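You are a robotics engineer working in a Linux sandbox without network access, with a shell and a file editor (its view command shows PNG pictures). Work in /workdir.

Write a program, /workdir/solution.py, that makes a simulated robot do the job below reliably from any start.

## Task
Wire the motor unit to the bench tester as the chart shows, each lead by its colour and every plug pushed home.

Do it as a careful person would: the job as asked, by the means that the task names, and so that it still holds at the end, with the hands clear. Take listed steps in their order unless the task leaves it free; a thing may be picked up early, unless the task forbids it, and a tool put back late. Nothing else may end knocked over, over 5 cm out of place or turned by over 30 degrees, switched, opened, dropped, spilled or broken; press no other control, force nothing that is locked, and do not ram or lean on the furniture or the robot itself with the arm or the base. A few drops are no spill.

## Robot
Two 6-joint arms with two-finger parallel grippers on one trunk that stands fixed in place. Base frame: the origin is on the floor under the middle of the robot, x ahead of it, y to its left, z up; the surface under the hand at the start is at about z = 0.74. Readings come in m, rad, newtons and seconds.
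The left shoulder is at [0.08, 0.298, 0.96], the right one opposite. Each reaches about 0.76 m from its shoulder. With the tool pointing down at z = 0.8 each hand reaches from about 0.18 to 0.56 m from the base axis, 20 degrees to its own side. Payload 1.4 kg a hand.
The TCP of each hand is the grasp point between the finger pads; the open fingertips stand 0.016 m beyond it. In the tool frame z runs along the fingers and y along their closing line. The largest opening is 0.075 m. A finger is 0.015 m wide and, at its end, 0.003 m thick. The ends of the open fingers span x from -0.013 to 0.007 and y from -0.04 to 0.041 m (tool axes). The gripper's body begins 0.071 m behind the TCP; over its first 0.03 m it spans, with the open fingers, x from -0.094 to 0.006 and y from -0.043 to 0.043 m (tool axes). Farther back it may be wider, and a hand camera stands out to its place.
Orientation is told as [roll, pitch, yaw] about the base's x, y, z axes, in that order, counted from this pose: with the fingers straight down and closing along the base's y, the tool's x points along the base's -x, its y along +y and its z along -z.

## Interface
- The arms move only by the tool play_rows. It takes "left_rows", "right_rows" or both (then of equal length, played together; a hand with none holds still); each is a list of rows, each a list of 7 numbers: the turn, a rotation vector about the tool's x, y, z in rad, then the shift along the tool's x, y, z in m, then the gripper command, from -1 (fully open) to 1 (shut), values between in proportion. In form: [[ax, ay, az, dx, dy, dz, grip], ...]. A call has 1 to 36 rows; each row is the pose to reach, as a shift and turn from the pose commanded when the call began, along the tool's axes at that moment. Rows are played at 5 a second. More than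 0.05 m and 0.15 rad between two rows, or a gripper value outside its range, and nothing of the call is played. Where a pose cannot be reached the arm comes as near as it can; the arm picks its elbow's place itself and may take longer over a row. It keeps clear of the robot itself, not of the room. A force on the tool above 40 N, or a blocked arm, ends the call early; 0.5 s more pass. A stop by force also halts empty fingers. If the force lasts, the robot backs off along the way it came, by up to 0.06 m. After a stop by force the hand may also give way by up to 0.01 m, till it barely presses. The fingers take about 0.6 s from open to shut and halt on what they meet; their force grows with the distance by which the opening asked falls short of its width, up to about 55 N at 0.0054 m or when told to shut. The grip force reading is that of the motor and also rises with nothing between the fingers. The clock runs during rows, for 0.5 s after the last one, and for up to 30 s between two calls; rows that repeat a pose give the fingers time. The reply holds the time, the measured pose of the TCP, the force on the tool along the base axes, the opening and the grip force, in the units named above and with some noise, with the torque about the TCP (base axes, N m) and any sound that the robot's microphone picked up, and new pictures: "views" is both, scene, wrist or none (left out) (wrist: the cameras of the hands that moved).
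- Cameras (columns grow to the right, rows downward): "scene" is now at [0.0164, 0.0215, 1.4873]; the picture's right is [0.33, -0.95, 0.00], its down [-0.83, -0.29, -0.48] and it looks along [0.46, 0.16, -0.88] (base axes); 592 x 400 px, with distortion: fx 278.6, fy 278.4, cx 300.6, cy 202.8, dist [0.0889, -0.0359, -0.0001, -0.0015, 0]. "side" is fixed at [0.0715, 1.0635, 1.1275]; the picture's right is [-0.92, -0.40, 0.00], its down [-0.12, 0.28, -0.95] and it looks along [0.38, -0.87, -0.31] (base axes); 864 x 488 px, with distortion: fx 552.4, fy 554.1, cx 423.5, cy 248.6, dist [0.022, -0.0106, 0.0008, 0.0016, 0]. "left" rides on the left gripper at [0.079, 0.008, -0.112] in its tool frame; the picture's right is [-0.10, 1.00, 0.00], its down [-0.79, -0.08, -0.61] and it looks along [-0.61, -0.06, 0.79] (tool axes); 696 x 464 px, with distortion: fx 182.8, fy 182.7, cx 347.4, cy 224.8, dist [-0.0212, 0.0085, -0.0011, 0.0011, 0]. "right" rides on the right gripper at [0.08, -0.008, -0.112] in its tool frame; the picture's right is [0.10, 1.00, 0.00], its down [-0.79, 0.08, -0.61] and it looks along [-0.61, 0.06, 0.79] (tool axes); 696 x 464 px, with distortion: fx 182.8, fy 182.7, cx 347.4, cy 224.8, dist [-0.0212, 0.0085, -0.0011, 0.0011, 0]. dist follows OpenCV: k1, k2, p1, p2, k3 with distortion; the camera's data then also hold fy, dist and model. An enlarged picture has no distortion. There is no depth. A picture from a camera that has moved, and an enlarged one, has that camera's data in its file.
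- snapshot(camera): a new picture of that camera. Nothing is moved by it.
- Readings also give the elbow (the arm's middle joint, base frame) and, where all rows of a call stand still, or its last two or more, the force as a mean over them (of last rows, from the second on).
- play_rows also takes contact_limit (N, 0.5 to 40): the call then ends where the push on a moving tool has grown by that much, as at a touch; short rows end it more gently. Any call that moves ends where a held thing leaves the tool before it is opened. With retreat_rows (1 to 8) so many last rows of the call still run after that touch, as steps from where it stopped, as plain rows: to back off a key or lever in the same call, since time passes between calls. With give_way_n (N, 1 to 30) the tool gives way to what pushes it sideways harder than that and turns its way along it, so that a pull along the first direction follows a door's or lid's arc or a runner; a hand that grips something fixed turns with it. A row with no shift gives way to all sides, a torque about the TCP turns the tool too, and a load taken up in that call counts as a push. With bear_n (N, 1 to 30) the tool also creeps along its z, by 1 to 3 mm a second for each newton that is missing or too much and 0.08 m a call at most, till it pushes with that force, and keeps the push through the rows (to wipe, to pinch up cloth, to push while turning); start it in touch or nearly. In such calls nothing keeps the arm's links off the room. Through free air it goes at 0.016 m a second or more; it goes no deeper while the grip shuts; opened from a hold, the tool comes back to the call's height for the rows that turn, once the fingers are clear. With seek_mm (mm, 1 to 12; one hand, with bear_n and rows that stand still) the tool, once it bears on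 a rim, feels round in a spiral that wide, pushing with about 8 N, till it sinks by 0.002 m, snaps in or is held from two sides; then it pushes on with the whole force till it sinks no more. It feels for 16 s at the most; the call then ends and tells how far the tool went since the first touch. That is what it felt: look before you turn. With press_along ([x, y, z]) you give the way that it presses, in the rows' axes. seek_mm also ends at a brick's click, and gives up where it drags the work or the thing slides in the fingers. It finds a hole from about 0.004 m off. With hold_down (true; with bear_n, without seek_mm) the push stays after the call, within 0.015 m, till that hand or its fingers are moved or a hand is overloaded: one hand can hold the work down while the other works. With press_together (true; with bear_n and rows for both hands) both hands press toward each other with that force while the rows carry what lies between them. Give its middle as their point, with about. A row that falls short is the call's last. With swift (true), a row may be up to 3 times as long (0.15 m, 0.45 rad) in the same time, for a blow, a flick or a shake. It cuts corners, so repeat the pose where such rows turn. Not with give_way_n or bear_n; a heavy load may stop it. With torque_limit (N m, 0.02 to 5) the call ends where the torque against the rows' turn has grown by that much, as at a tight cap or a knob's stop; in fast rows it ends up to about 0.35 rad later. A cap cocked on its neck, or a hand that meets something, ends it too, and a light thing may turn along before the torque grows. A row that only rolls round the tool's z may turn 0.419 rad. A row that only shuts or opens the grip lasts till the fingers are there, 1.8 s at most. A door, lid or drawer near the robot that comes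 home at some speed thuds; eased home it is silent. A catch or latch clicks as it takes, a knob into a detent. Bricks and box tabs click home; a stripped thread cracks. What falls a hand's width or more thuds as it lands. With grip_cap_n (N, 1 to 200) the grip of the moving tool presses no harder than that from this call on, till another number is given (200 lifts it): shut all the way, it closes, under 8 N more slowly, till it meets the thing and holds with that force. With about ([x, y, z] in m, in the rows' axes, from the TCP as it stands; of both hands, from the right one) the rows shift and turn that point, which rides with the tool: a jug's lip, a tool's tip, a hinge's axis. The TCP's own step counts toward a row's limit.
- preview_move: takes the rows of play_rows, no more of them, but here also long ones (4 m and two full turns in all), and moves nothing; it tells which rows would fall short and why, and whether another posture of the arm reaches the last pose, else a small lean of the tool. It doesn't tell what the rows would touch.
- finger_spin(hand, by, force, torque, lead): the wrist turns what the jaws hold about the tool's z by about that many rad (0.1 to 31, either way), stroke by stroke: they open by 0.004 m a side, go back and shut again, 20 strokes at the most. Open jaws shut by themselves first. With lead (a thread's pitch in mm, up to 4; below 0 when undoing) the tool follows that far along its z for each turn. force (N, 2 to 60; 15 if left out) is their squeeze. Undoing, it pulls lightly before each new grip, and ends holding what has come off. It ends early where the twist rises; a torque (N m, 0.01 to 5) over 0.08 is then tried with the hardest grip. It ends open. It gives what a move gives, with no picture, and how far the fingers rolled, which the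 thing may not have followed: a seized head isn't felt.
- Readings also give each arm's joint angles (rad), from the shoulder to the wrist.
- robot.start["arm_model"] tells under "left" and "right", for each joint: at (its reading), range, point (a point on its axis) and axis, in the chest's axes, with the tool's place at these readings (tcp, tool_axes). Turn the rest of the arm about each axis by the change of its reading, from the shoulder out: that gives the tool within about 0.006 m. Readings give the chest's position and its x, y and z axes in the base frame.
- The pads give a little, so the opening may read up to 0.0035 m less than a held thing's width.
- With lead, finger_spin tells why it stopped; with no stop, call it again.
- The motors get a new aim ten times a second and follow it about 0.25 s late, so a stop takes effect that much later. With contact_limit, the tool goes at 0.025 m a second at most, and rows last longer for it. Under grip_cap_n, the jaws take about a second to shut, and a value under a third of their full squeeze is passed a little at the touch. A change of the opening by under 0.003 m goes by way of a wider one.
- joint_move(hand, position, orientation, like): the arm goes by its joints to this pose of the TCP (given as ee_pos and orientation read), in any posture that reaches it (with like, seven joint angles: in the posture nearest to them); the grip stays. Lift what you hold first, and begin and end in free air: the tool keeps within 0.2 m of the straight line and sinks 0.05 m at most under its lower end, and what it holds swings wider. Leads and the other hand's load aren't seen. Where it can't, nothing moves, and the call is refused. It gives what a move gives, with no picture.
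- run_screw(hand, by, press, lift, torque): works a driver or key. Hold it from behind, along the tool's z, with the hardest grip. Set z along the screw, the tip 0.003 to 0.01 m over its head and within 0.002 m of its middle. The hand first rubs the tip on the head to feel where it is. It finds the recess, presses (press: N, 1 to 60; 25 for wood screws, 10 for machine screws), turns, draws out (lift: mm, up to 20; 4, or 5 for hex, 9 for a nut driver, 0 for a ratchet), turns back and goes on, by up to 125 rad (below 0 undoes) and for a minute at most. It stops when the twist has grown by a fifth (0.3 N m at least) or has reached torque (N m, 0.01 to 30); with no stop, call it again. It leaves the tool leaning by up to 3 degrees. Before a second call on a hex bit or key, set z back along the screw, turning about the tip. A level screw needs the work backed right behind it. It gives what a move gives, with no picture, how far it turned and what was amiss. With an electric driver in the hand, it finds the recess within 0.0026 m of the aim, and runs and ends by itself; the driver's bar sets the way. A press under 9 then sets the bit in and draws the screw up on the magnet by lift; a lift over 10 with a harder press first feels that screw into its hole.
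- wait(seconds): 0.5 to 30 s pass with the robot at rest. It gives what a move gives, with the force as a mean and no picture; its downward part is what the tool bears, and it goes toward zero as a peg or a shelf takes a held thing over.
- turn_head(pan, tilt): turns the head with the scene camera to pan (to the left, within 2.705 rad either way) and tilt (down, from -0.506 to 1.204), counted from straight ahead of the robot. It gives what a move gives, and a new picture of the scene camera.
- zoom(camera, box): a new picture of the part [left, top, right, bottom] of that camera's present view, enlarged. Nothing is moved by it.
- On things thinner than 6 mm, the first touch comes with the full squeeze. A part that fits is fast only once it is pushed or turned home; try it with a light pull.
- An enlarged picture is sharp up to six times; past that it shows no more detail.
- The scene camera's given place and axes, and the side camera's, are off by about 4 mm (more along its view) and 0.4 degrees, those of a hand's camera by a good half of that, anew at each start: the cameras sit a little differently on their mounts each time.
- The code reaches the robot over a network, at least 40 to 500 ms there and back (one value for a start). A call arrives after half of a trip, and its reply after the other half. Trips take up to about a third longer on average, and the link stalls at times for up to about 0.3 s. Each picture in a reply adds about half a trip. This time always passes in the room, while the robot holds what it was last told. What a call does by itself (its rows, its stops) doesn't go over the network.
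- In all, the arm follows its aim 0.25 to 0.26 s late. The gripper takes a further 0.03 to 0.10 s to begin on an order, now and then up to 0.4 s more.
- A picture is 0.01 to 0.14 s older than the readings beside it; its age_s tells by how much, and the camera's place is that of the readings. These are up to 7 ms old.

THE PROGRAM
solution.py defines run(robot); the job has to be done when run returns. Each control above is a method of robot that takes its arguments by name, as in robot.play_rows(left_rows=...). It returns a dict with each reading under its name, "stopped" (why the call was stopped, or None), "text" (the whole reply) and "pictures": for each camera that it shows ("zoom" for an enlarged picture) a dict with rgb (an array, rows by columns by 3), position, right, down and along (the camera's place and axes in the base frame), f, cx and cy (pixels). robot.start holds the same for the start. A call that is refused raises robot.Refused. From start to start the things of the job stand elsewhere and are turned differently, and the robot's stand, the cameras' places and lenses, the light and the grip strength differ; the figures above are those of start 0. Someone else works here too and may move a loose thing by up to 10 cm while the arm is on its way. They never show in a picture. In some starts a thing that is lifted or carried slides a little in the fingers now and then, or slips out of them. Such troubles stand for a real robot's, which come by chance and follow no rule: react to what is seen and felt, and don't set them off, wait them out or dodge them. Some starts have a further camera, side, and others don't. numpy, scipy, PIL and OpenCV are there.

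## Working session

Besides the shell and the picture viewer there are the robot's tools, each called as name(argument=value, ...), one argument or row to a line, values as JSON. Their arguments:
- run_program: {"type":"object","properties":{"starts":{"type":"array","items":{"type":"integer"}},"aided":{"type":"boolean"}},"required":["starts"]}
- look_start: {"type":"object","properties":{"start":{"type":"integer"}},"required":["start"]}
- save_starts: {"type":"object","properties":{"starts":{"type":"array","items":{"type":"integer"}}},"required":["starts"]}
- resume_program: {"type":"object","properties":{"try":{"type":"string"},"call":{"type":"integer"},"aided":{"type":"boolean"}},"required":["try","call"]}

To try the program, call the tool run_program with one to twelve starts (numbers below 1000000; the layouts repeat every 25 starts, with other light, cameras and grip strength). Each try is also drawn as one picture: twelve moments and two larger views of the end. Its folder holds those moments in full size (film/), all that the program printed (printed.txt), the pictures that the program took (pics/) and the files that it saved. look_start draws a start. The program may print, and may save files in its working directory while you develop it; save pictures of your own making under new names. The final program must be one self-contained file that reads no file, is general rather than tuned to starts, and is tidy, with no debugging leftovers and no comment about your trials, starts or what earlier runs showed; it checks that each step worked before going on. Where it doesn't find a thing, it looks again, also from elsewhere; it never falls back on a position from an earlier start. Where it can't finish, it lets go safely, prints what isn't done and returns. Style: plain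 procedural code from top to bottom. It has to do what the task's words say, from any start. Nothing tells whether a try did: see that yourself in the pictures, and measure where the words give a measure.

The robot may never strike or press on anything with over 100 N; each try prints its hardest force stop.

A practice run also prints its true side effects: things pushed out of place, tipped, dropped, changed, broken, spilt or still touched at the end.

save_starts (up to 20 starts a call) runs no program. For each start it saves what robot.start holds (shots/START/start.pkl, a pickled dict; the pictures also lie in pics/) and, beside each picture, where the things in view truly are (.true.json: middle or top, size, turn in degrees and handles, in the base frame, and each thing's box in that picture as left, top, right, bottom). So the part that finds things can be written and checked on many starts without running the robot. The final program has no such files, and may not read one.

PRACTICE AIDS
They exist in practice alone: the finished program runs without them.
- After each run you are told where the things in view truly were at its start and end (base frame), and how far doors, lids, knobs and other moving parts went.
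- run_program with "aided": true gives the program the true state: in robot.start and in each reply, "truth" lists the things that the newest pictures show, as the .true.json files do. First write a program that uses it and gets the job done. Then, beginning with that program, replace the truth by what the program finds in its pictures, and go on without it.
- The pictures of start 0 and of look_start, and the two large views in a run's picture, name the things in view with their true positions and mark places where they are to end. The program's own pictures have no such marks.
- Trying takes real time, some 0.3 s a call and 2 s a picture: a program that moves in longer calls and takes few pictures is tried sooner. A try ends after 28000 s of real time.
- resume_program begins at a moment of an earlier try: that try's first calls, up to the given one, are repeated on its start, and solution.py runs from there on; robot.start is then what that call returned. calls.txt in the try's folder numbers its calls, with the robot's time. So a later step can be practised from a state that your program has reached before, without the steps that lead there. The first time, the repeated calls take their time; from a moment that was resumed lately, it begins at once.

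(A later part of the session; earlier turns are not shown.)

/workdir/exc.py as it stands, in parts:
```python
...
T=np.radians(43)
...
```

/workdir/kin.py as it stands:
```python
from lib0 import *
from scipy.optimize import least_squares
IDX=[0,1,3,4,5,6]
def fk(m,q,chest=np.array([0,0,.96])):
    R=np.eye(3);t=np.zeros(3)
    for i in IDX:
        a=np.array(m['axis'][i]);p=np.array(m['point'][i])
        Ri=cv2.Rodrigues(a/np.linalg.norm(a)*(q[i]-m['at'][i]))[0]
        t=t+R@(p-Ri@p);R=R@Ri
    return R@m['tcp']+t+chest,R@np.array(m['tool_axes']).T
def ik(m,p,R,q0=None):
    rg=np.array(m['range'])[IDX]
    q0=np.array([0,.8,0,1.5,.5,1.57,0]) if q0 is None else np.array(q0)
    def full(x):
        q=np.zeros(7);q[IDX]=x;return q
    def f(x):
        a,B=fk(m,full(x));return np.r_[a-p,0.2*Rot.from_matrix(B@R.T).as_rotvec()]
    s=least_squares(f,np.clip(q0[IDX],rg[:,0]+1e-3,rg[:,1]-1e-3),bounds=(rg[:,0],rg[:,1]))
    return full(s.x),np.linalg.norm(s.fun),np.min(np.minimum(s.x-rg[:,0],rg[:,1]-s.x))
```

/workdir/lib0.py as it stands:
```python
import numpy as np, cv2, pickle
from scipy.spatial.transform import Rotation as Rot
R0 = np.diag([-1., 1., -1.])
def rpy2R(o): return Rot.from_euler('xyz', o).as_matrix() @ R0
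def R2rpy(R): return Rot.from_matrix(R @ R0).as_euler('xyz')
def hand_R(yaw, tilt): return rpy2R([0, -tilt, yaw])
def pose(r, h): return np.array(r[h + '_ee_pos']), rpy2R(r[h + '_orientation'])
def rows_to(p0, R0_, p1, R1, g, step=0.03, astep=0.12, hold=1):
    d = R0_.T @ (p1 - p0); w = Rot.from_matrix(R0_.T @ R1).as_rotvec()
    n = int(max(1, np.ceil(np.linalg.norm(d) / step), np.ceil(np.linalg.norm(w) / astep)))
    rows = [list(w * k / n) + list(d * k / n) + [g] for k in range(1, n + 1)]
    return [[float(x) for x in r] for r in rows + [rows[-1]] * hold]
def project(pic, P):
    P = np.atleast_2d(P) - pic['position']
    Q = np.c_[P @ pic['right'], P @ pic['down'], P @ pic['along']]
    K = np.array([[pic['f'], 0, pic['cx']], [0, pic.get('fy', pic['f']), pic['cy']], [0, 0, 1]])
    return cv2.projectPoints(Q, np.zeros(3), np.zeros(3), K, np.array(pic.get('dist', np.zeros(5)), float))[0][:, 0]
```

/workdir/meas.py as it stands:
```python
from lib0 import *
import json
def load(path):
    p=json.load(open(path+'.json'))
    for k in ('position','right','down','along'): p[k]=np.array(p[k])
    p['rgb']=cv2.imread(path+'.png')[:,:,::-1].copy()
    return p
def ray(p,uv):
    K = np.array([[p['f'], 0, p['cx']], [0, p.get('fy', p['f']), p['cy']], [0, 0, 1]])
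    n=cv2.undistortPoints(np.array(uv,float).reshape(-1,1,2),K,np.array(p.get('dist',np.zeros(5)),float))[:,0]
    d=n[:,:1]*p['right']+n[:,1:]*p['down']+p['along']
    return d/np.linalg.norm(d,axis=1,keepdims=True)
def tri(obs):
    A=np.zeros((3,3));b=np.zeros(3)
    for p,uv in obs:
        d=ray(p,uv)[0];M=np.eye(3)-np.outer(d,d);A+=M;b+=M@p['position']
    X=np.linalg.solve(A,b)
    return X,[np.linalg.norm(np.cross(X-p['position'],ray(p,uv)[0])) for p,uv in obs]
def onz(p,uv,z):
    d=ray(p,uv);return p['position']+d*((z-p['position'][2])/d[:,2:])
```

View /workdir/tmp/m.png

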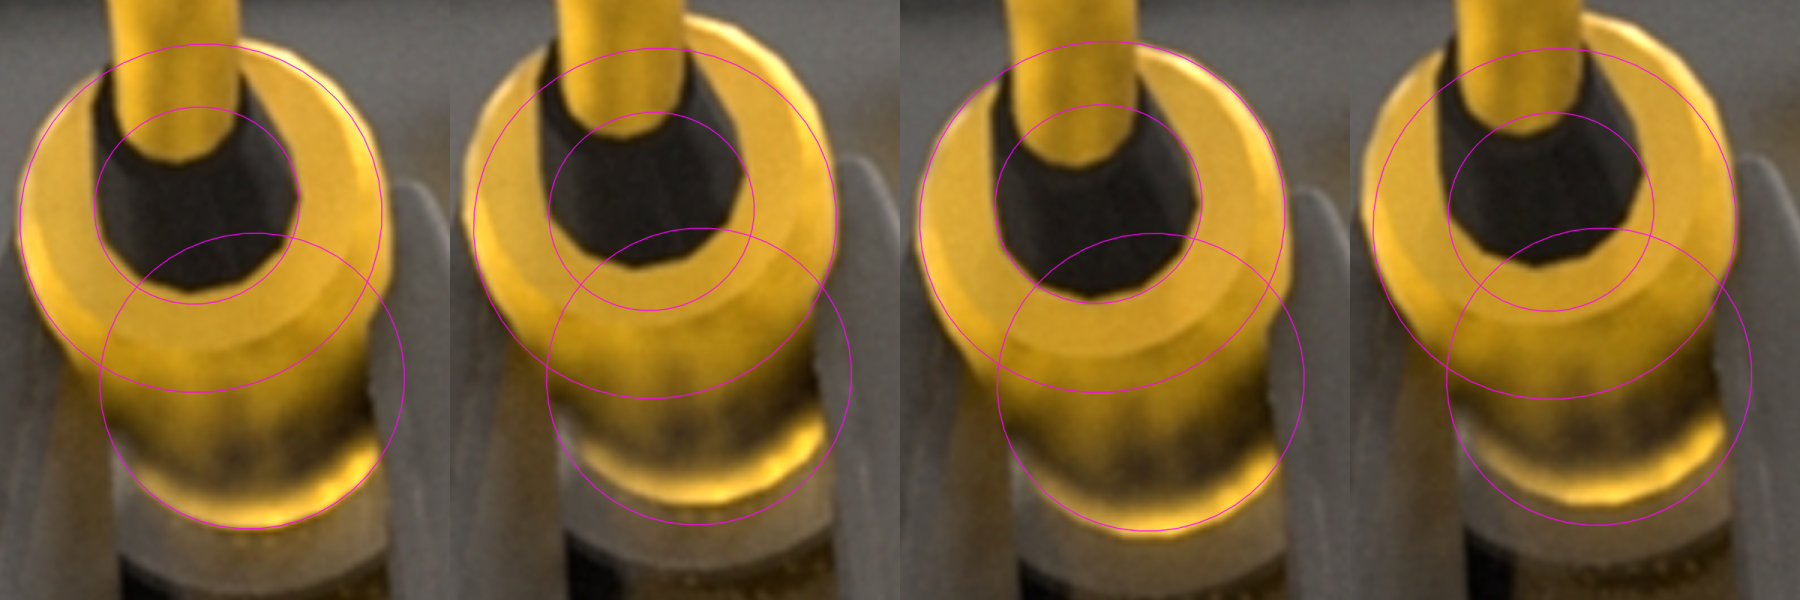

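```bash
mkdir -p /workdir/src && cd /workdir && cat > src/a_head.py <<'EOF'
"""Wire the motor unit to the bench tester as the chart shows.

The head camera reads the chart and finds the sockets and the plugs. Each plug is picked up by
its barrel, lined up with its socket in the hand camera and pushed in until it snaps home.
Lengths are in m, angles in rad, and places in the base frame unless told otherwise.
"""
import cv2
import numpy as np
from scipy.optimize import least_squares
from scipy.spatial.transform import Rotation

UP = np.array([0.0, 0.0, 1.0])
SIDE = {'left': 1, 'right': -1}
HUES = {'red': 0, 'yellow': 44, 'green': 135, 'blue': 220}
HUE_LIMITS = {'red': (16, 0.5), 'yellow': (13, 0.58), 'green': (35, 0.38), 'blue': (25, 0.42)}

# A plug: outlines as (place along the axis from the barrel's middle, radius); the pin leads.
BARREL = [(0.014, 0.0069), (0.0134, 0.0075), (-0.0125, 0.0075), (-0.014, 0.0063)]
SLEEVE = [(-0.014, 0.0041), (-0.023, 0.0029)]
PLUG_RADIUS = 0.0075
PIN_TIP = 0.023
PIN_LENGTH = 0.009

# The bench and the two boxes. A face's frame has x into the box, y to the left and z up.
TABLE_Z = 0.74
SOCKET_Z = 0.782
SOCKET_PITCH = 0.048
SOCKET_Y = SOCKET_PITCH * np.array([1.5, 0.5, -0.5, -1.5])
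RING_PROUD = 0.0004
BOX_HALF_WIDTH = 0.105
BOX_DEPTH = 0.11
BOX_HEIGHT = {'motor unit': 0.088, 'tester': 0.112}

# The picture kept of a face: its extent (y, y, z, z), pixel size and the half size of a patch.
FACE_SPAN = (-0.100, 0.100, -0.034, 0.040)
FACE_PIXEL = 0.0004
PATCH = 14


# ---------------------------------------------------------------- geometry

def unit(v):
    return v / np.linalg.norm(v, axis=-1, keepdims=True)


def turn(rotvec):
    return Rotation.from_rotvec(rotvec).as_matrix()


def turn_between(start, end):
    """The rotation vector, in base axes, that takes one set of axes to another."""
    return Rotation.from_matrix(end @ start.T).as_rotvec()


def direction(yaw, pitch=0.0):
    return np.array([np.cos(yaw) * np.cos(pitch), np.sin(yaw) * np.cos(pitch), np.sin(pitch)])


def heading(axis):
    return np.arctan2(axis[1], axis[0])


def frame_along(axis):
    left = unit(np.cross(UP, axis))
    return np.column_stack([axis, left, np.cross(axis, left)])


def tool_axes(roll, pitch, yaw):
    return Rotation.from_euler('xyz', [roll, pitch, yaw]).as_matrix() @ np.diag([-1.0, 1.0, -1.0])


def face_points(face, yz):
    origin, axes = face
    return origin + np.asarray(yz) @ axes[:, 1:].T


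def socket_place(face, socket):
    return face_points(face, [SOCKET_Y[socket], 0.0])


# ---------------------------------------------------------------- pictures

def project(pic, points):
    points = np.asarray(points) - pic['position']
    depth = np.maximum(points @ pic['along'], 1e-3)
    x, y = points @ pic['right'] / depth, points @ pic['down'] / depth
    return np.stack([pic['f'] * x + pic['cx'], pic.get('fy', pic['f']) * y + pic['cy']], -1)


def rays(pic, pixels):
    pixels = np.asarray(pixels, float)
    x = (pixels[..., :1] - pic['cx']) / pic['f']
    y = (pixels[..., 1:] - pic['cy']) / pic.get('fy', pic['f'])
    return unit(x * pic['right'] + y * pic['down'] + pic['along'])


def at_height(pic, pixels, z):
    ray = rays(pic, pixels)
    return pic['position'] + ray * (z - pic['position'][2]) / np.minimum(ray[..., 2:], -0.02)


def pixels_per_metre(pic, points):
    return pic['f'] / np.maximum((points - pic['position']) @ pic['along'], 0.02)


def sample(image, pixels):
    """The image's values at a table of pixel places."""
    return cv2.remap(image, np.ascontiguousarray(pixels, np.float32), None, cv2.INTER_LINEAR,
                     borderMode=cv2.BORDER_REPLICATE)


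def blur(image, sigma):
    return cv2.GaussianBlur(image.astype(np.float32), (0, 0), sigma)


def grey(pic):
    return pic['rgb'].astype(np.float32).mean(2)


def colour_mask(pic, colour):
    hue, saturation, value = cv2.split(cv2.cvtColor(blur(pic['rgb'], 0.8), cv2.COLOR_RGB2HSV))
    spread, least = HUE_LIMITS[colour]
    near = np.abs((hue - HUES[colour] + 180) % 360 - 180) < spread
    return (near & (saturation > least) & (value * saturation > 14)).astype(np.uint8)


def tint(pic, colour):
    """How far each pixel leans from grey toward the colour; a white sheen leaves it unchanged."""
    red, green, blue = cv2.split(blur(pic['rgb'], 0.7))
    lean = (red - (green + blue) / 2 + 0.866j * (green - blue)) * np.exp(-1j * np.radians(HUES[colour]))
    return np.maximum(lean.real - 0.7 * np.abs(lean.imag), 0).astype(np.float32)


def peak(scores):
    """The place (column, row) of the highest score, between the pixels, and that score."""
    row, col = np.unravel_index(scores.argmax(), scores.shape)
    if not (0 < row < scores.shape[0] - 1 and 0 < col < scores.shape[1] - 1):
        return np.array([col, row], float), 0.0
    shift = [vertex(*scores[row, col - 1:col + 2]), vertex(*scores[row - 1:row + 2, col])]
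    return np.array([col, row]) + shift, float(scores[row, col])


def vertex(before, middle, after):
    return np.clip((before - after) / (2 * np.minimum(before - 2 * middle + after, -1e-9)), -1, 1)


def rows_of_four(points, tolerance):
    """Index lists of four points in a line with even steps, to within that part of a step."""
    rows = []
    for first in range(len(points)):
        for last in range(len(points)):
            step = (points[last] - points[first]) / 3
            misses = np.linalg.norm(points[:, None] - points[first] - np.arange(4)[:, None] * step, axis=2)
            if misses.min(0).max() < tolerance * np.linalg.norm(step):
                rows.append(misses.argmin(0))
    return rows
EOF
cat > src/b_plug.py <<'EOF'


# ---------------------------------------------------------------- seeing plugs

def outline(pic, centre, axis, profile):
    """Sides (start, run, outward normal) of the outline of a round part in the picture."""
    angles = np.linspace(0, 2 * np.pi, 48, endpoint=False)
    circle = np.column_stack([np.cos(angles), np.sin(angles)]) @ frame_along(axis)[:, 1:].T
    pixels = project(pic, np.concatenate([centre + s * axis + r * circle for s, r in profile]))
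    corners = pixels[cv2.convexHull(pixels.astype(np.float32), returnPoints=False)[:, 0]]
    runs = np.roll(corners, -1, 0) - corners
    keep = np.linalg.norm(runs, axis=1) > 1e-3
    return corners[keep], runs[keep], unit(runs[keep])[:, ::-1] * [1, -1]


def beyond(sides, pixels):
    """How far pixels lie outside an outline."""
    corners, _, normals = sides
    return (pixels @ normals.T - np.sum(normals * corners, 1)).max(1)


def along_outline(sides, count):
    corners, runs, normals = sides
    lengths = np.linalg.norm(runs, axis=1)
    starts = np.cumsum(lengths) - lengths
    places = (np.arange(count) + 0.5) / count * lengths.sum()
    k = np.searchsorted(starts, places) - 1
    return corners[k] + runs[k] * ((places - starts[k]) / lengths[k])[:, None], normals[k]


def colour_edges(tinted, pixels, normals, reach):
    """From each pixel, the nearby place along its normal where the colour ends."""
    steps = np.arange(-reach - 3, reach + 3.01, 0.5)
    values = sample(tinted, pixels[:, None] + steps[:, None] * normals[:, None])
    fall = values[:, 5:-7] - values[:, 7:-5]
    ends = np.clip(1 - values[:, 12:] / (values[:, 1:-11] + 1) - 0.3, 0, 1)
    score = fall * ends
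    best, rows = np.clip(score.argmax(1), 1, score.shape[1] - 2), np.arange(len(pixels))
    shift = steps[best + 6] + 0.5 * vertex(fall[rows, best - 1], fall[rows, best], fall[rows, best + 1])
    return (pixels + shift[:, None] * normals)[score[rows, best] > 1.2]


def fit_plug(pic, colour, centre, axis, doubt, held=False):
    """Fit the plug's shape to the picture, from a guess that is good to about `doubt`
    (along, across, up, yaw, pitch). Gives centre, axis and the part of the outline that fits."""
    tinted, frame = tint(pic, colour), frame_along(axis)
    radius = PLUG_RADIUS * pixels_per_metre(pic, centre)
    x, nudges = np.zeros(5), np.diag([2e-5] * 3 + [5e-4] * 2)

    def placed(x):
        return centre + frame @ x[:3], frame @ direction(x[3], x[4])

    def misses(x):
        return np.concatenate([beyond(outline(pic, *placed(x), BARREL), rim),
                               beyond(outline(pic, *placed(x), SLEEVE), collar)])

    def residuals(x):
        miss = misses(x) / max(0.7, reach / 4)
        return np.concatenate([0.4 * np.sign(miss) * np.sqrt(np.log1p(miss ** 2)), x / doubt])

    def slopes(x):
        here = residuals(x)
        return np.column_stack([(residuals(x + nudge) - here) / nudge.sum() for nudge in nudges])

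    for part in (0.6, 0.35, 0.15, 0.07):
        reach = max(2, round(part * radius))
        middle, forward = placed(x)
        pixels, normals = along_outline(outline(pic, middle, forward, BARREL), 120)
        if held:
            # The fingers hide the flanks ahead of the barrel's rear end.
            rear, front = project(pic, [middle - 0.0125 * forward, middle + 0.014 * forward])
            ahead = (pixels - rear) @ pic['image up'] > 0
            clear = ~ahead | (normals @ pic['image up'] > 0.7)
            pixels, normals = pixels[clear], normals[clear]
        rim, wanted = colour_edges(tinted, pixels, normals, reach), len(pixels)
        if len(rim) < 20:
            return centre, axis, 0.0
        pixels, normals = along_outline(outline(pic, middle, forward, SLEEVE), 40)
        on_barrel = beyond(outline(pic, middle, forward, BARREL), pixels) < -0.25 * radius
        collar = np.empty((0, 2))
        if on_barrel.any() and forward @ unit(middle - pic['position']) > 0.5:
            collar = colour_edges(tinted, pixels[on_barrel], -normals[on_barrel], reach)
        x = least_squares(residuals, x, slopes, x_scale=nudges.sum(1), max_nfev=12).x
    fitting = np.abs(misses(x)[:len(rim)]) < max(0.8, 0.025 * radius)
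    return *placed(x), fitting.sum() / wanted


def lying_plugs(pic, colour, doubt_up):
    """The plugs of that colour that lie on the table in the picture, as (centre, axis)."""
    mask = cv2.morphologyEx(colour_mask(pic, colour), cv2.MORPH_CLOSE, np.ones((3, 3)))
    height, width = mask.shape
    places = at_height(pic, np.stack(np.meshgrid(np.arange(width), np.arange(height)), -1), TABLE_Z + PLUG_RADIUS)
    scale = pixels_per_metre(pic, places)
    thick = (cv2.distanceTransform(mask, cv2.DIST_L2, 5) > 0.0043 * scale) & (scale > 500)
    count, _, boxes, middles = cv2.connectedComponentsWithStats(thick.astype(np.uint8))
    coloured, light = blur(mask, 1.0), blur(pic['rgb'].max(2), 1.0)
    frames = np.array([frame_along(direction(yaw)) for yaw in np.radians(np.arange(0, 360, 10))])
    body = [[s, t, 0] for s in (-0.011, 0.011) for t in (-0.005, 0.005)]
    flank = [[s, t, 0] for s in (-0.008, 0.008) for t in (-0.013, 0.013)]
    cable = [[-s, 0, 0] for s in (0.026, 0.029, 0.032)]
    sleeve = [[-s, 0, 0.001] for s in (0.017, 0.019, 0.021)]
    plugs = []
    for k in np.argsort(-boxes[1:, 4])[:8] + 1:
        centre = at_height(pic, middles[k], TABLE_Z + PLUG_RADIUS)
        if boxes[k, 2:4].max() > 0.05 * pixels_per_metre(pic, centre):
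            continue

        def seen(image, spots):
            return sample(image, project(pic, centre + np.array(spots) @ frames.transpose(0, 2, 1))).mean(1)

        dark = np.clip(1 - seen(light, sleeve) / (seen(light, body) + 1), 0, 1)
        score = seen(coloured, body) - seen(coloured, flank) + dark + 0.5 * seen(coloured, cable)
        best = score.argmax()
        centre, axis, fit = fit_plug(pic, colour, centre, frames[best, :, 0], [0.01, 0.01, doubt_up, 0.4, 0.08])
        known = any(np.linalg.norm(centre - other) < 0.012 for other, _ in plugs)
        if DEBUG: print('   cand', colour, centre, np.degrees(heading(axis)), 'fit', round(fit, 2), 'score', score[best], 'rev', score[best - 18], 'dark', dark[best])
        if fit > 0.45 and score[best] > 1.1 and not known:
            plugs.append((centre, axis))
    return plugs
EOF
cat > t11.py <<'EOF'
import pickle,json,glob,sys,time
DEBUG=False
exec(open('src/a_head.py').read());exec(open('src/b_plug.py').read())
from meas import load
np.set_printoptions(precision=4,suppress=True,linewidth=200)
for s in (1,4,5,6,9,14,17,21):
    truth={}
    for f in glob.glob(f'shots/{s}/pics/*.true.json'):
        for t in json.load(open(f))['things']:
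            if t['name'].endswith('plug'): truth[(t['name'].split()[0],t['centre'][1]>0.15)]=t
    out=[];t0=time.time()
    for n in (3,4,5):
        pic=load(f'runs/005_start{s}/pics/00{n}_zoom')
        for col in HUES:
            for c,d in lying_plugs(pic,col,0.001):
                t=truth.get((col,c[1]>0.15))
                if t: out.append(f"{col[0]}{n}({(c[0]-t['centre'][0])*1000:.0f},{(c[1]-t['centre'][1])*1000:.0f},{(np.degrees(heading(d))-t['yaw']-90+180)%360-180:.0f})")
                else: out.append(f'{col}{n}?{c}')
    print(s,' '.join(out),round(time.time()-t0,1))
EOF
python3 t11.py
```

```text
1 r3(2,-6,-0) y3(2,-5,-2) g3(1,-6,1) b3(2,-6,-1) r4(365,212,-114) y4(2,-5,-2) g4(1,-5,2) b4(4,-5,1) r5(5,-6,1) y5(6,-5,0) b5(5,-5,1) 3.6
4 r3(-7,7,0) y3(-7,8,0) g3(-8,8,-0) b3(-8,7,-0) y4(-6,-0,-10) r5(-7,3,0) y5(-6,3,1) g5(-7,3,-0) 2.1
5 r3(2,5,-0) y3(2,6,-0) g3(1,5,-0) b3(1,4,-1) r4(2,5,-0) y4(2,6,-0) g4(1,6,2) b4(1,4,0) r5(5,1,0) y5(6,1,1) g5(5,1,1) b5(5,1,0) 3.3
6 r3(7,5,-0) y3(8,7,-0) g3(7,6,-0) b3(6,5,-0) y4(6,3,0) g4(6,3,-1) r5(6,3,1) y5(6,3,1) g5(6,3,-1) b5(5,4,-1) 2.7
9 r3(5,7,-1) y3(5,7,-1) g3(5,7,-1) b3(4,6,0) r5(2,6,1) y5(2,5,1) 1.5
14 r3(3,5,0) y3(3,5,-0) g3(3,3,0) b3(3,2,1) r4(6,3,1) y4(7,3,2) g4(6,4,0) r5(7,3,1) y5(7,3,1) g5(6,4,2) b5(5,3,2) 2.6
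17 r3(-11,-5,-3) y3(-12,-7,-1) g3(-12,-8,-1) b3(-10,-7,-1) r4(-11,-6,-2) y4(-12,-7,-1) b4(-10,-6,3) r5(-10,0,1) y5(-10,1,0) g5(-9,0,2) b5(-9,0,0) 2.7
21 r3(-2,-2,0) y3(-2,-1,-1) g3(-2,-1,0) b3(-3,-2,0) r4(-2,-2,-1) r5(-2,-2,-2) y5(-2,-3,-0) 1.7
```

```bash
cd /workdir && python3 - <<'EOF'
s=open('src/b_plug.py').read()
old=s[s.index("            # The fingers hide"):s.index("            pixels, normals = pixels[clear]")]
new='''            # The fingers hide the upper flanks.
            rear, above = project(pic, middle - 0.0125 * forward + [0 * UP, 0.001 * UP])
            clear = ((pixels - rear) @ (above - rear) < 0) | (normals @ unit(above - rear) > 0.7)
'''
open('src/b_plug.py','w').write(s.replace(old,new))
EOF
cat > src/c_face.py <<'EOF'


# ---------------------------------------------------------------- seeing the chart and the boxes

def read_chart(pic):
    """The colours of the chart's upper and lower row of dots, from left to right, or None."""
    dots, colours = [], []
    for colour in HUES:
        depth = blur(cv2.distanceTransform(colour_mask(pic, colour), cv2.DIST_L2, 5), 0.8)
        for _ in range(8):
            place, radius = peak(depth)
            if radius < 0.0035 * pic['f'] / 1.1:
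                break
            cv2.circle(depth, tuple(int(v) for v in place.round()), int(3 * radius), 0, -1)
            dots.append(place)
            colours.append(colour)
    dots, rows = np.array(dots), []
    for row in rows_of_four(dots, 0.12):
        run = dots[row[3]] - dots[row[0]]
        if len({colours[k] for k in row}) == 4 and run[0] > max(2 * abs(run[1]), 0.08 * pic['f']):
            rows.append(row)
    if len(rows) != 2:
        return None
    upper, lower = sorted(rows, key=lambda row: dots[row, 1].mean())
    return [colours[k] for k in upper], [colours[k] for k in lower]


def socket_rows(pic):
    """Each row of four sockets in a head picture, as four places from left to right."""
    light, size = grey(pic), 0.002 * pic['f']
    dip = blur(light, 2 * size) - blur(light, 0.6 * size)
    rows, cols = np.nonzero((dip == cv2.dilate(dip, np.ones((5, 5)))) & (dip > 2))
    if len(rows) < 4:
        return []
    places = at_height(pic, np.column_stack([cols, rows]), SOCKET_Z)
    angles = np.linspace(0, 2 * np.pi, 16, endpoint=False)
    circle = np.column_stack([0 * angles, np.cos(angles), np.sin(angles)])
    ring, hole = (sample(blur(light, 0.6), project(pic, places[:, None] + r * circle)) for r in (0.0062, 0.001))
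    score = (ring.mean(1) - hole.mean(1)) / (ring.std(1) + 0.05 * ring.mean(1) + 1e-6)
    places = places[score > 3.2]
    found = []
    for row in rows_of_four(places, 0.05):
        step = (places[row[0]] - places[row[3]]) / 3
        if abs(np.linalg.norm(step) / SOCKET_PITCH - 1) < 0.1 and step[1] > 0.8 * SOCKET_PITCH:
            found.append(places[row])
    return found


def face_grid(span, step):
    return np.stack(np.meshgrid(np.arange(span[1], span[0] - step / 2, -step),
                                np.arange(span[3], span[2] - step / 2, -step)), -1)


def face_view(pic, face, span, step):
    """A part of the face as it would look from straight ahead."""
    return sample(grey(pic), project(pic, face_points(face, face_grid(span, step))))


def face_of_sockets(pic, sockets):
    """The face on which four sockets lie; each hole is centred by its symmetry."""
    for _ in range(3):
        axes = frame_along(unit(np.cross(sockets[0] - sockets[3], UP)))
        centred = []
        for place in sockets:
            view = face_view(pic, (place, axes), (-0.011, 0.011, -0.011, 0.011), 2e-4)
            mirrored = view[::-1, ::-1][12:-12, 12:-12].copy()
            half = len(mirrored) // 2
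            disc = cv2.circle(np.zeros_like(mirrored), (half, half), half, 1, -1)
            shift = peak(cv2.matchTemplate(view, mirrored, cv2.TM_CCOEFF_NORMED, mask=disc))[0] - 12
            centred.append(face_points((place, axes), -shift * 1e-4))
        sockets = at_height(pic, project(pic, centred), SOCKET_Z)
    scale = 3 * SOCKET_PITCH / np.linalg.norm(sockets[0] - sockets[3])
    return pic['position'] + scale * (sockets.mean(0) - pic['position']), axes


def learn_box(pic, sockets):
    """Keep a box's face and its marked spots, so that a hand camera can find its place by them."""
    face = face_of_sockets(pic, sockets)
    view = face_view(pic, face, FACE_SPAN, FACE_PIXEL)
    image = np.log(blur(view, 1.0) + 8)
    marked = np.pad(cv2.cornerMinEigenVal(image, 2 * PATCH - 3, 3)[PATCH:-PATCH, PATCH:-PATCH], PATCH)
    spots, faintest = [], 0.03 * marked.max()
    while marked.max() > faintest:
        row, col = np.unravel_index(marked.argmax(), marked.shape)
        spots.append((col, row))
        cv2.circle(marked, (int(col), int(row)), 12, 0, -1)
    spots = np.array(spots)
    drawn = face_grid(FACE_SPAN, FACE_PIXEL)[spots[:, 1], spots[:, 0]]
    # The print lies a little behind the sockets' rings, which shifts it in a slanting view.
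    slant = (face_points(face, drawn) - pic['position']) @ face[1]
    printed = np.hypot(np.abs(drawn[:, :1] - SOCKET_Y).min(1), drawn[:, 1]) > 0.015
    true = drawn + RING_PROUD * printed[:, None] * slant[:, 1:] / slant[:, :1]
    rings = np.median(sample(grey(pic), project(pic, [[socket_place(face, k) + 0.007 * UP for k in range(4)]])))
    return {'face': face, 'image': image, 'spots': spots, 'drawn': drawn, 'true': true,
            'shade': np.median(view) / rings}


def spot_scores(pic, box, face, reach, stride=1):
    """For each spot of the box, how well it matches at each shift within reach."""
    span = np.array(FACE_SPAN) + reach * FACE_PIXEL * np.array([-1, 1, -1, 1])
    view = cv2.GaussianBlur(face_view(pic, face, span, FACE_PIXEL), (0, 0), 0.5, sigmaY=1.2)
    view, scores = np.log(blur(view, 1.0) + 8), []
    for col, row in box['spots'] - PATCH:
        wide, size = 2 * (PATCH + reach) + 1, 2 * PATCH + 1
        area = view[row:row + wide:stride, col:col + wide:stride].copy()
        patch = box['image'][row:row + size:stride, col:col + size:stride].copy()
        scores.append(cv2.matchTemplate(area, patch, cv2.TM_CCOEFF_NORMED))
    return scores


def see_face(pic, box, guess):
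    """Where the box's face is according to this hand picture, or None if it isn't recognised."""
    eye = pic['position']
    votes = sum(cv2.dilate(np.clip(scores - 0.6, 0, 1) ** 2, np.ones((7, 7)))
                for scores in spot_scores(pic, box, guess, 100, 2))
    face = face_points(guess, (100 - 2 * peak(blur(votes, 2))[0]) * FACE_PIXEL), guess[1]

    def moved(x):
        return eye + turn(x[3:]) @ (face[0] - eye) + x[:3], turn(x[3:]) @ face[1]

    def misses(x):
        origin, axes = moved(x)
        hits = eye + sights * ((origin - eye) @ axes[:, 0] / (sights @ axes[:, 0]))[:, None]
        return (hits - origin) @ axes[:, 1:] - box['true'][matched]

    def residuals(x):
        miss, (origin, axes) = misses(x) / softness, moved(x)
        size = np.linalg.norm(miss, axis=1, keepdims=True) + 1e-9
        return np.concatenate([(miss * np.sqrt(np.log1p(size ** 2)) / size).ravel(),
                               turn_between(guess[1], axes) / 0.1, (origin - guess[0]) / 0.03])

    for reach, softness in ((24, 2e-3), (14, 1e-3), (8, 4e-4), (4, 2e-4), (3, 2e-4)):
        shifts, scores = map(np.array, zip(*map(peak, spot_scores(pic, box, face, reach))))
        matched = scores > 0.82
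        if matched.sum() < 12:
            return None
        sights = unit(face_points(face, (box['drawn'] - (shifts - reach) * FACE_PIXEL)[matched]) - eye)
        x = least_squares(residuals, np.zeros(6), x_scale=[1e-3] * 3 + [1e-2] * 3, max_nfev=30).x
        agreeing = np.sum(np.linalg.norm(misses(x), axis=1) < 4e-4)
        face = moved(x)
    if DEBUG: print('      face', agreeing, 'of', matched.sum(), len(matched))
    return face if agreeing >= 20 else None
EOF
cat > t12.py <<'EOF'
import pickle,json,glob,sys,time
DEBUG=False
for f in('a_head','b_plug','c_face'): exec(open(f'src/{f}.py').read())
from meas import load
from lib0 import pose
np.set_printoptions(precision=4,suppress=True,linewidth=200)
for s in (1,4,5,6,9,14,17,21):
    print(s,read_chart(load(f'runs/005_start{s}/pics/006_zoom')),end=' ')
    for n in (3,4,5):
        pic=load(f'runs/005_start{s}/pics/00{n}_zoom')
        for r in socket_rows(pic): print(n,r.mean(0).round(3),round(learn_box(pic,r)['shade'],2),end=' ')
    print()
L6=pickle.load(open('runs/006_start0/log.pkl','rb'))
pic=L6[1][2]['pictures']['zoom'];box=learn_box(pic,socket_rows(pic)[0]);print(box['face'])
L=pickle.load(open('runs/011_start0/log.pkl','rb'))
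p,Rr=pose(L[0][2],'left')
inh=Rr.T@np.array([0.0063,-0.0028,-0.0078]);ind=Rr.T@direction(np.radians(-1),np.radians(1.5))
for i in list(range(1,17,2))+[32,34,49,68,83,102,121,134,136]:
    pic=L[i][2]['pictures']['zoom'];p,Rr=pose(L[i-1][2],'left');t0=time.time()
    f=see_face(pic,box,box['face']);t1=time.time()
    c,d,q=fit_plug(pic,'yellow',p+Rr@inh,Rr@ind,[.003,.003,.003,.05,.1],True)
    print(i,'tip',((c+PIN_TIP*d-socket_place(f,2))@f[1]*1000).round(1),'dir',np.degrees(d@f[1])[1:].round(1),'inh',((c-p)@Rr*1000).round(1),np.degrees(d@Rr).round(1),round(q,2),round(t1-t0,2),round(time.time()-t1,2))
EOF
python3 t12.py
```

```text
1 (['red', 'blue', 'yellow', 'green'], ['blue', 'green', 'red', 'yellow']) 3 [0.518 0.356 0.782] 0.42 4 [0.518 0.356 0.782] 0.42 4 [ 0.52  -0.125  0.782] 1.05 5 [ 0.52  -0.125  0.782] 1.01 
4 (['red', 'blue', 'yellow', 'green'], ['blue', 'green', 'red', 'yellow']) 3 [0.459 0.418 0.782] 0.39 4 [ 0.459 -0.067  0.782] 1.02 5 [ 0.458 -0.067  0.782] 1.06 
5 (['red', 'blue', 'yellow', 'green'], ['blue', 'green', 'red', 'yellow']) 3 [0.568 0.266 0.782] 0.39 4 [0.568 0.265 0.782] 0.38 5 [ 0.571 -0.218  0.782] 1.04 
6 (['red', 'blue', 'yellow', 'green'], ['blue', 'green', 'red', 'yellow']) 3 [0.474 0.416 0.782] 0.39 4 [ 0.472 -0.067  0.782] 1.02 5 [ 0.472 -0.068  0.782] 1.02 
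9 (['red', 'blue', 'yellow', 'green'], ['blue', 'green', 'red', 'yellow']) 3 [0.521 0.417 0.782] 0.43 4 [ 0.518 -0.066  0.782] 1.02 5 [ 0.518 -0.065  0.782] 1.03 
14 (['red', 'blue', 'yellow', 'green'], ['blue', 'green', 'red', 'yellow']) 3 [0.47  0.466 0.782] 0.42 4 [ 0.472 -0.016  0.782] 1.03 5 [ 0.472 -0.016  0.782] 1.04 
17 None 3 [0.554 0.255 0.782] 0.33 4 [0.554 0.256 0.782] 0.33 5 [ 0.555 -0.221  0.782] 1.03 
21 (['red', 'blue', 'yellow', 'green'], ['blue', 'green', 'red', 'yellow']) 3 [0.464 0.46  0.782] 0.53 4 [ 0.464 -0.022  0.782] 1.05 
(array([0.5149, 0.4541, 0.7842]), array([[ 1.    , -0.0029,  0.    ],
       [ 0.0029,  1.    ,  0.    ],
       [-0.    ,  0.    ,  1.    ]]))
1 tip [-17.8  -2.3 -11.9] dir [0.4 0.6] inh [ 2.1 -2.9 10.2] [-43.8  -0.3  36.9] 0.81 0.74 0.13
3 tip [-6.4 -0.1 -0.9] dir [0.1 0.6] inh [ 2.2 -2.8 10.2] [-43.7  -0.3  37. ] 0.84 0.64 0.12
5 tip [-0.9 -0.2  2.2] dir [-0.1  0.8] inh [ 2.1 -3.  10.2] [-43.7  -0.5  37. ] 0.84 0.66 0.12
7 tip [-2.1 -0.7  0.8] dir [-0.1  0.5] inh [ 2.2 -3.3 10.3] [-43.7  -0.5  37.1] 0.82 0.67 0.14
9 tip [-2.7 -1.  -0.2] dir [-0.   0.5] inh [ 1.9 -3.1 10.1] [-43.7  -0.4  37.1] 0.82 0.7 0.1
11 tip [-3.5 -1.1 -1.8] dir [0.3 0.4] inh [ 2.  -3.2 10. ] [-43.8  -0.1  37. ] 0.84 0.69 0.14
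13 tip [ 3.2 -0.1 -0.1] dir [0.1 0.5] inh [ 2.2 -3.2 10.2] [-43.7  -0.3  37. ] 0.84 0.69 0.12
15 tip [ 9.5 -0.1  0.1] dir [-0.1  0.7] inh [ 2.2 -2.8 10.1] [-43.8  -0.3  36.9] 0.84 0.74 0.15
32 tip [ 8.1 -0.   0. ] dir [0.3 0.3] inh [ 2.  -3.3 10.2] [-43.9  -0.2  36.8] 0.83 0.66 0.12
34 tip [10.7 -0.1  0.1] dir [0.2 0.9] inh [ 2.1 -2.9 10.2] [-44.   -0.4  36.7] 0.81 0.66 0.13
49 tip [10.8 -0.1  0.1] dir [0.3 0.9] inh [ 2.2 -3.  10.3] [-44.1  -0.3  36.6] 0.82 0.65 0.12
68 tip [10.6 -0.1  0.1] dir [0.2 0.3] inh [ 1.9 -3.4 10.1] [-43.9  -0.3  36.8] 0.84 0.69 0.14
83 tip [10.7 -0.1  0.1] dir [0.2 0.7] inh [ 1.9 -3.1 10. ] [-44.1  -0.3  36.6] 0.84 0.67 0.15
102 tip [10.6 -0.1  0.1] dir [0.3 0.4] inh [ 2.3 -2.7 10.2] [-43.9  -0.4  36.8] 0.84 0.69 0.12
121 tip [ 9.8 -0.1  0.2] dir [-0.  1.] inh [ 2.  -3.1 10.2] [-44.   -0.3  36.8] 0.83 0.76 0.16
134 tip [ 2.2 -0.1 -2.5] dir [ 0.9 -0.9] inh [ 1.9 -3.1  9.6] [-44.1  -0.2  36.6] 0.83 0.71 0.12
136 tip [ 2.4 -0.1 -2.5] dir [ 1.  -0.1] inh [ 2.1 -3.2 10.1] [-44.7  -0.3  35.8] 0.82 0.63 0.1
```

```bash
cd /workdir && cat > t13.py <<'EOF'
import pickle,json,glob,sys,time
DEBUG=False
for f in('a_head','b_plug','c_face'): exec(open(f'src/{f}.py').read())
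from meas import load
for s in (17,1,21):
  pic=load(f'runs/005_start{s}/pics/006_zoom');print(s,pic['f'],0.0035*pic['f']/1.1)
  for colour in HUES:
        depth = blur(cv2.distanceTransform(colour_mask(pic, colour), cv2.DIST_L2, 5), 0.8);o=[]
        for _ in range(5):
            place, radius = peak(depth)
            cv2.circle(depth, tuple(int(v) for v in place.round()), int(3 * radius)+1, 0, -1);o.append((*place.round().astype(int).tolist(),round(radius,1)))
        print(colour,o)
from kin import ik
from lib0 import hand_R
for s in range(25):
    m=pickle.load(open(f'shots/{s}/start.pkl','rb'))['arm_model'];T={}
    for f in glob.glob(f'shots/{s}/pics/*.true.json'):
        for t in json.load(open(f))['things']:
            if t['name'].endswith('plug'): T[(t['name'][0],t['centre'][1]>0.15)]=t
    o=[]
    for (c,l),t in T.items():
        h='left' if l else 'right';y=np.radians(t['yaw']+90)
        for mm in(0,5,10,15,20,25,30,35,40):
            yy=y-np.sign(y)*np.radians(mm)
            if all(ik(m[h],np.array(t['centre'])-(0.01+b)*direction(yy)+[0,0,0.0085+u],hand_R(yy,np.radians(43)))[1]<1e-3 for b,u in((0,0),(0.015,0.07))):break
        if mm:o.append(f"{c}{h[0]} {t['centre'][:2]} {np.degrees(y):.0f} need {mm}")
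    if o:print(s,o)
EOF
python3 t13.py
```

```text
17 754.6 2.401
red [(32, 390, 5.7), (227, 120, 5.2), (366, 218, 5.0), (37, 368, 2.8), (231, 136, 1.7)]
yellow [(2, 398, 0.0), (0, 398, 0.0), (4, 398, 0.0), (1, 397, 7.0), (377, 131, 5.2)]
green [(453, 137, 4.7), (293, 212, 4.4), (435, 155, 1.4), (408, 164, 1.4), (445, 152, 1.3)]
blue [(301, 126, 5.4), (222, 206, 4.8), (282, 152, 1.8), (290, 146, 1.7), (261, 167, 1.7)]
1 689.9 2.1951363636363634
red [(215, 178, 5.2), (355, 271, 4.9), (221, 194, 1.7), (227, 197, 1.7), (233, 200, 1.7)]
yellow [(365, 188, 5.2), (428, 276, 5.0), (367, 205, 1.8), (398, 235, 1.8), (403, 240, 1.8)]
green [(441, 193, 4.7), (283, 266, 4.3), (428, 209, 1.4), (434, 207, 1.3), (412, 214, 1.3)]
blue [(289, 183, 5.1), (213, 261, 4.8), (281, 201, 1.7), (238, 232, 1.7), (224, 242, 1.7)]
21 880.8 2.802545454545454
red [(74, 180, 7.1), (265, 285, 6.6), (119, 213, 2.4), (88, 201, 2.3), (98, 205, 2.3)]
yellow [(266, 179, 7.4), (356, 285, 6.5), (282, 208, 2.4), (318, 238, 2.4), (306, 229, 2.4)]
green [(362, 179, 6.5), (174, 286, 6.1), (351, 199, 1.9), (341, 203, 1.9), (319, 212, 1.9)]
blue [(170, 179, 7.0), (82, 286, 6.5), (162, 203, 2.5), (140, 221, 2.5), (148, 214, 2.4)]
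0 ['br [0.325, -0.119] -62 need 5']
1 ['br [0.307, -0.181] -70 need 10']
2 ['br [0.245, -0.184] -62 need 10']
4 ['gr [0.309, -0.161] -66 need 5']
6 ['br [0.271, -0.176] -60 need 5']
14 ['br [0.257, -0.135] -61 need 15', 'gr [0.32, -0.143] -63 need 5']
15 ['br [0.317, -0.148] -62 need 5']
20 ['br [0.287, -0.15] -61 need 5']
21 ['rr [0.353, -0.081] -71 need 15']
```

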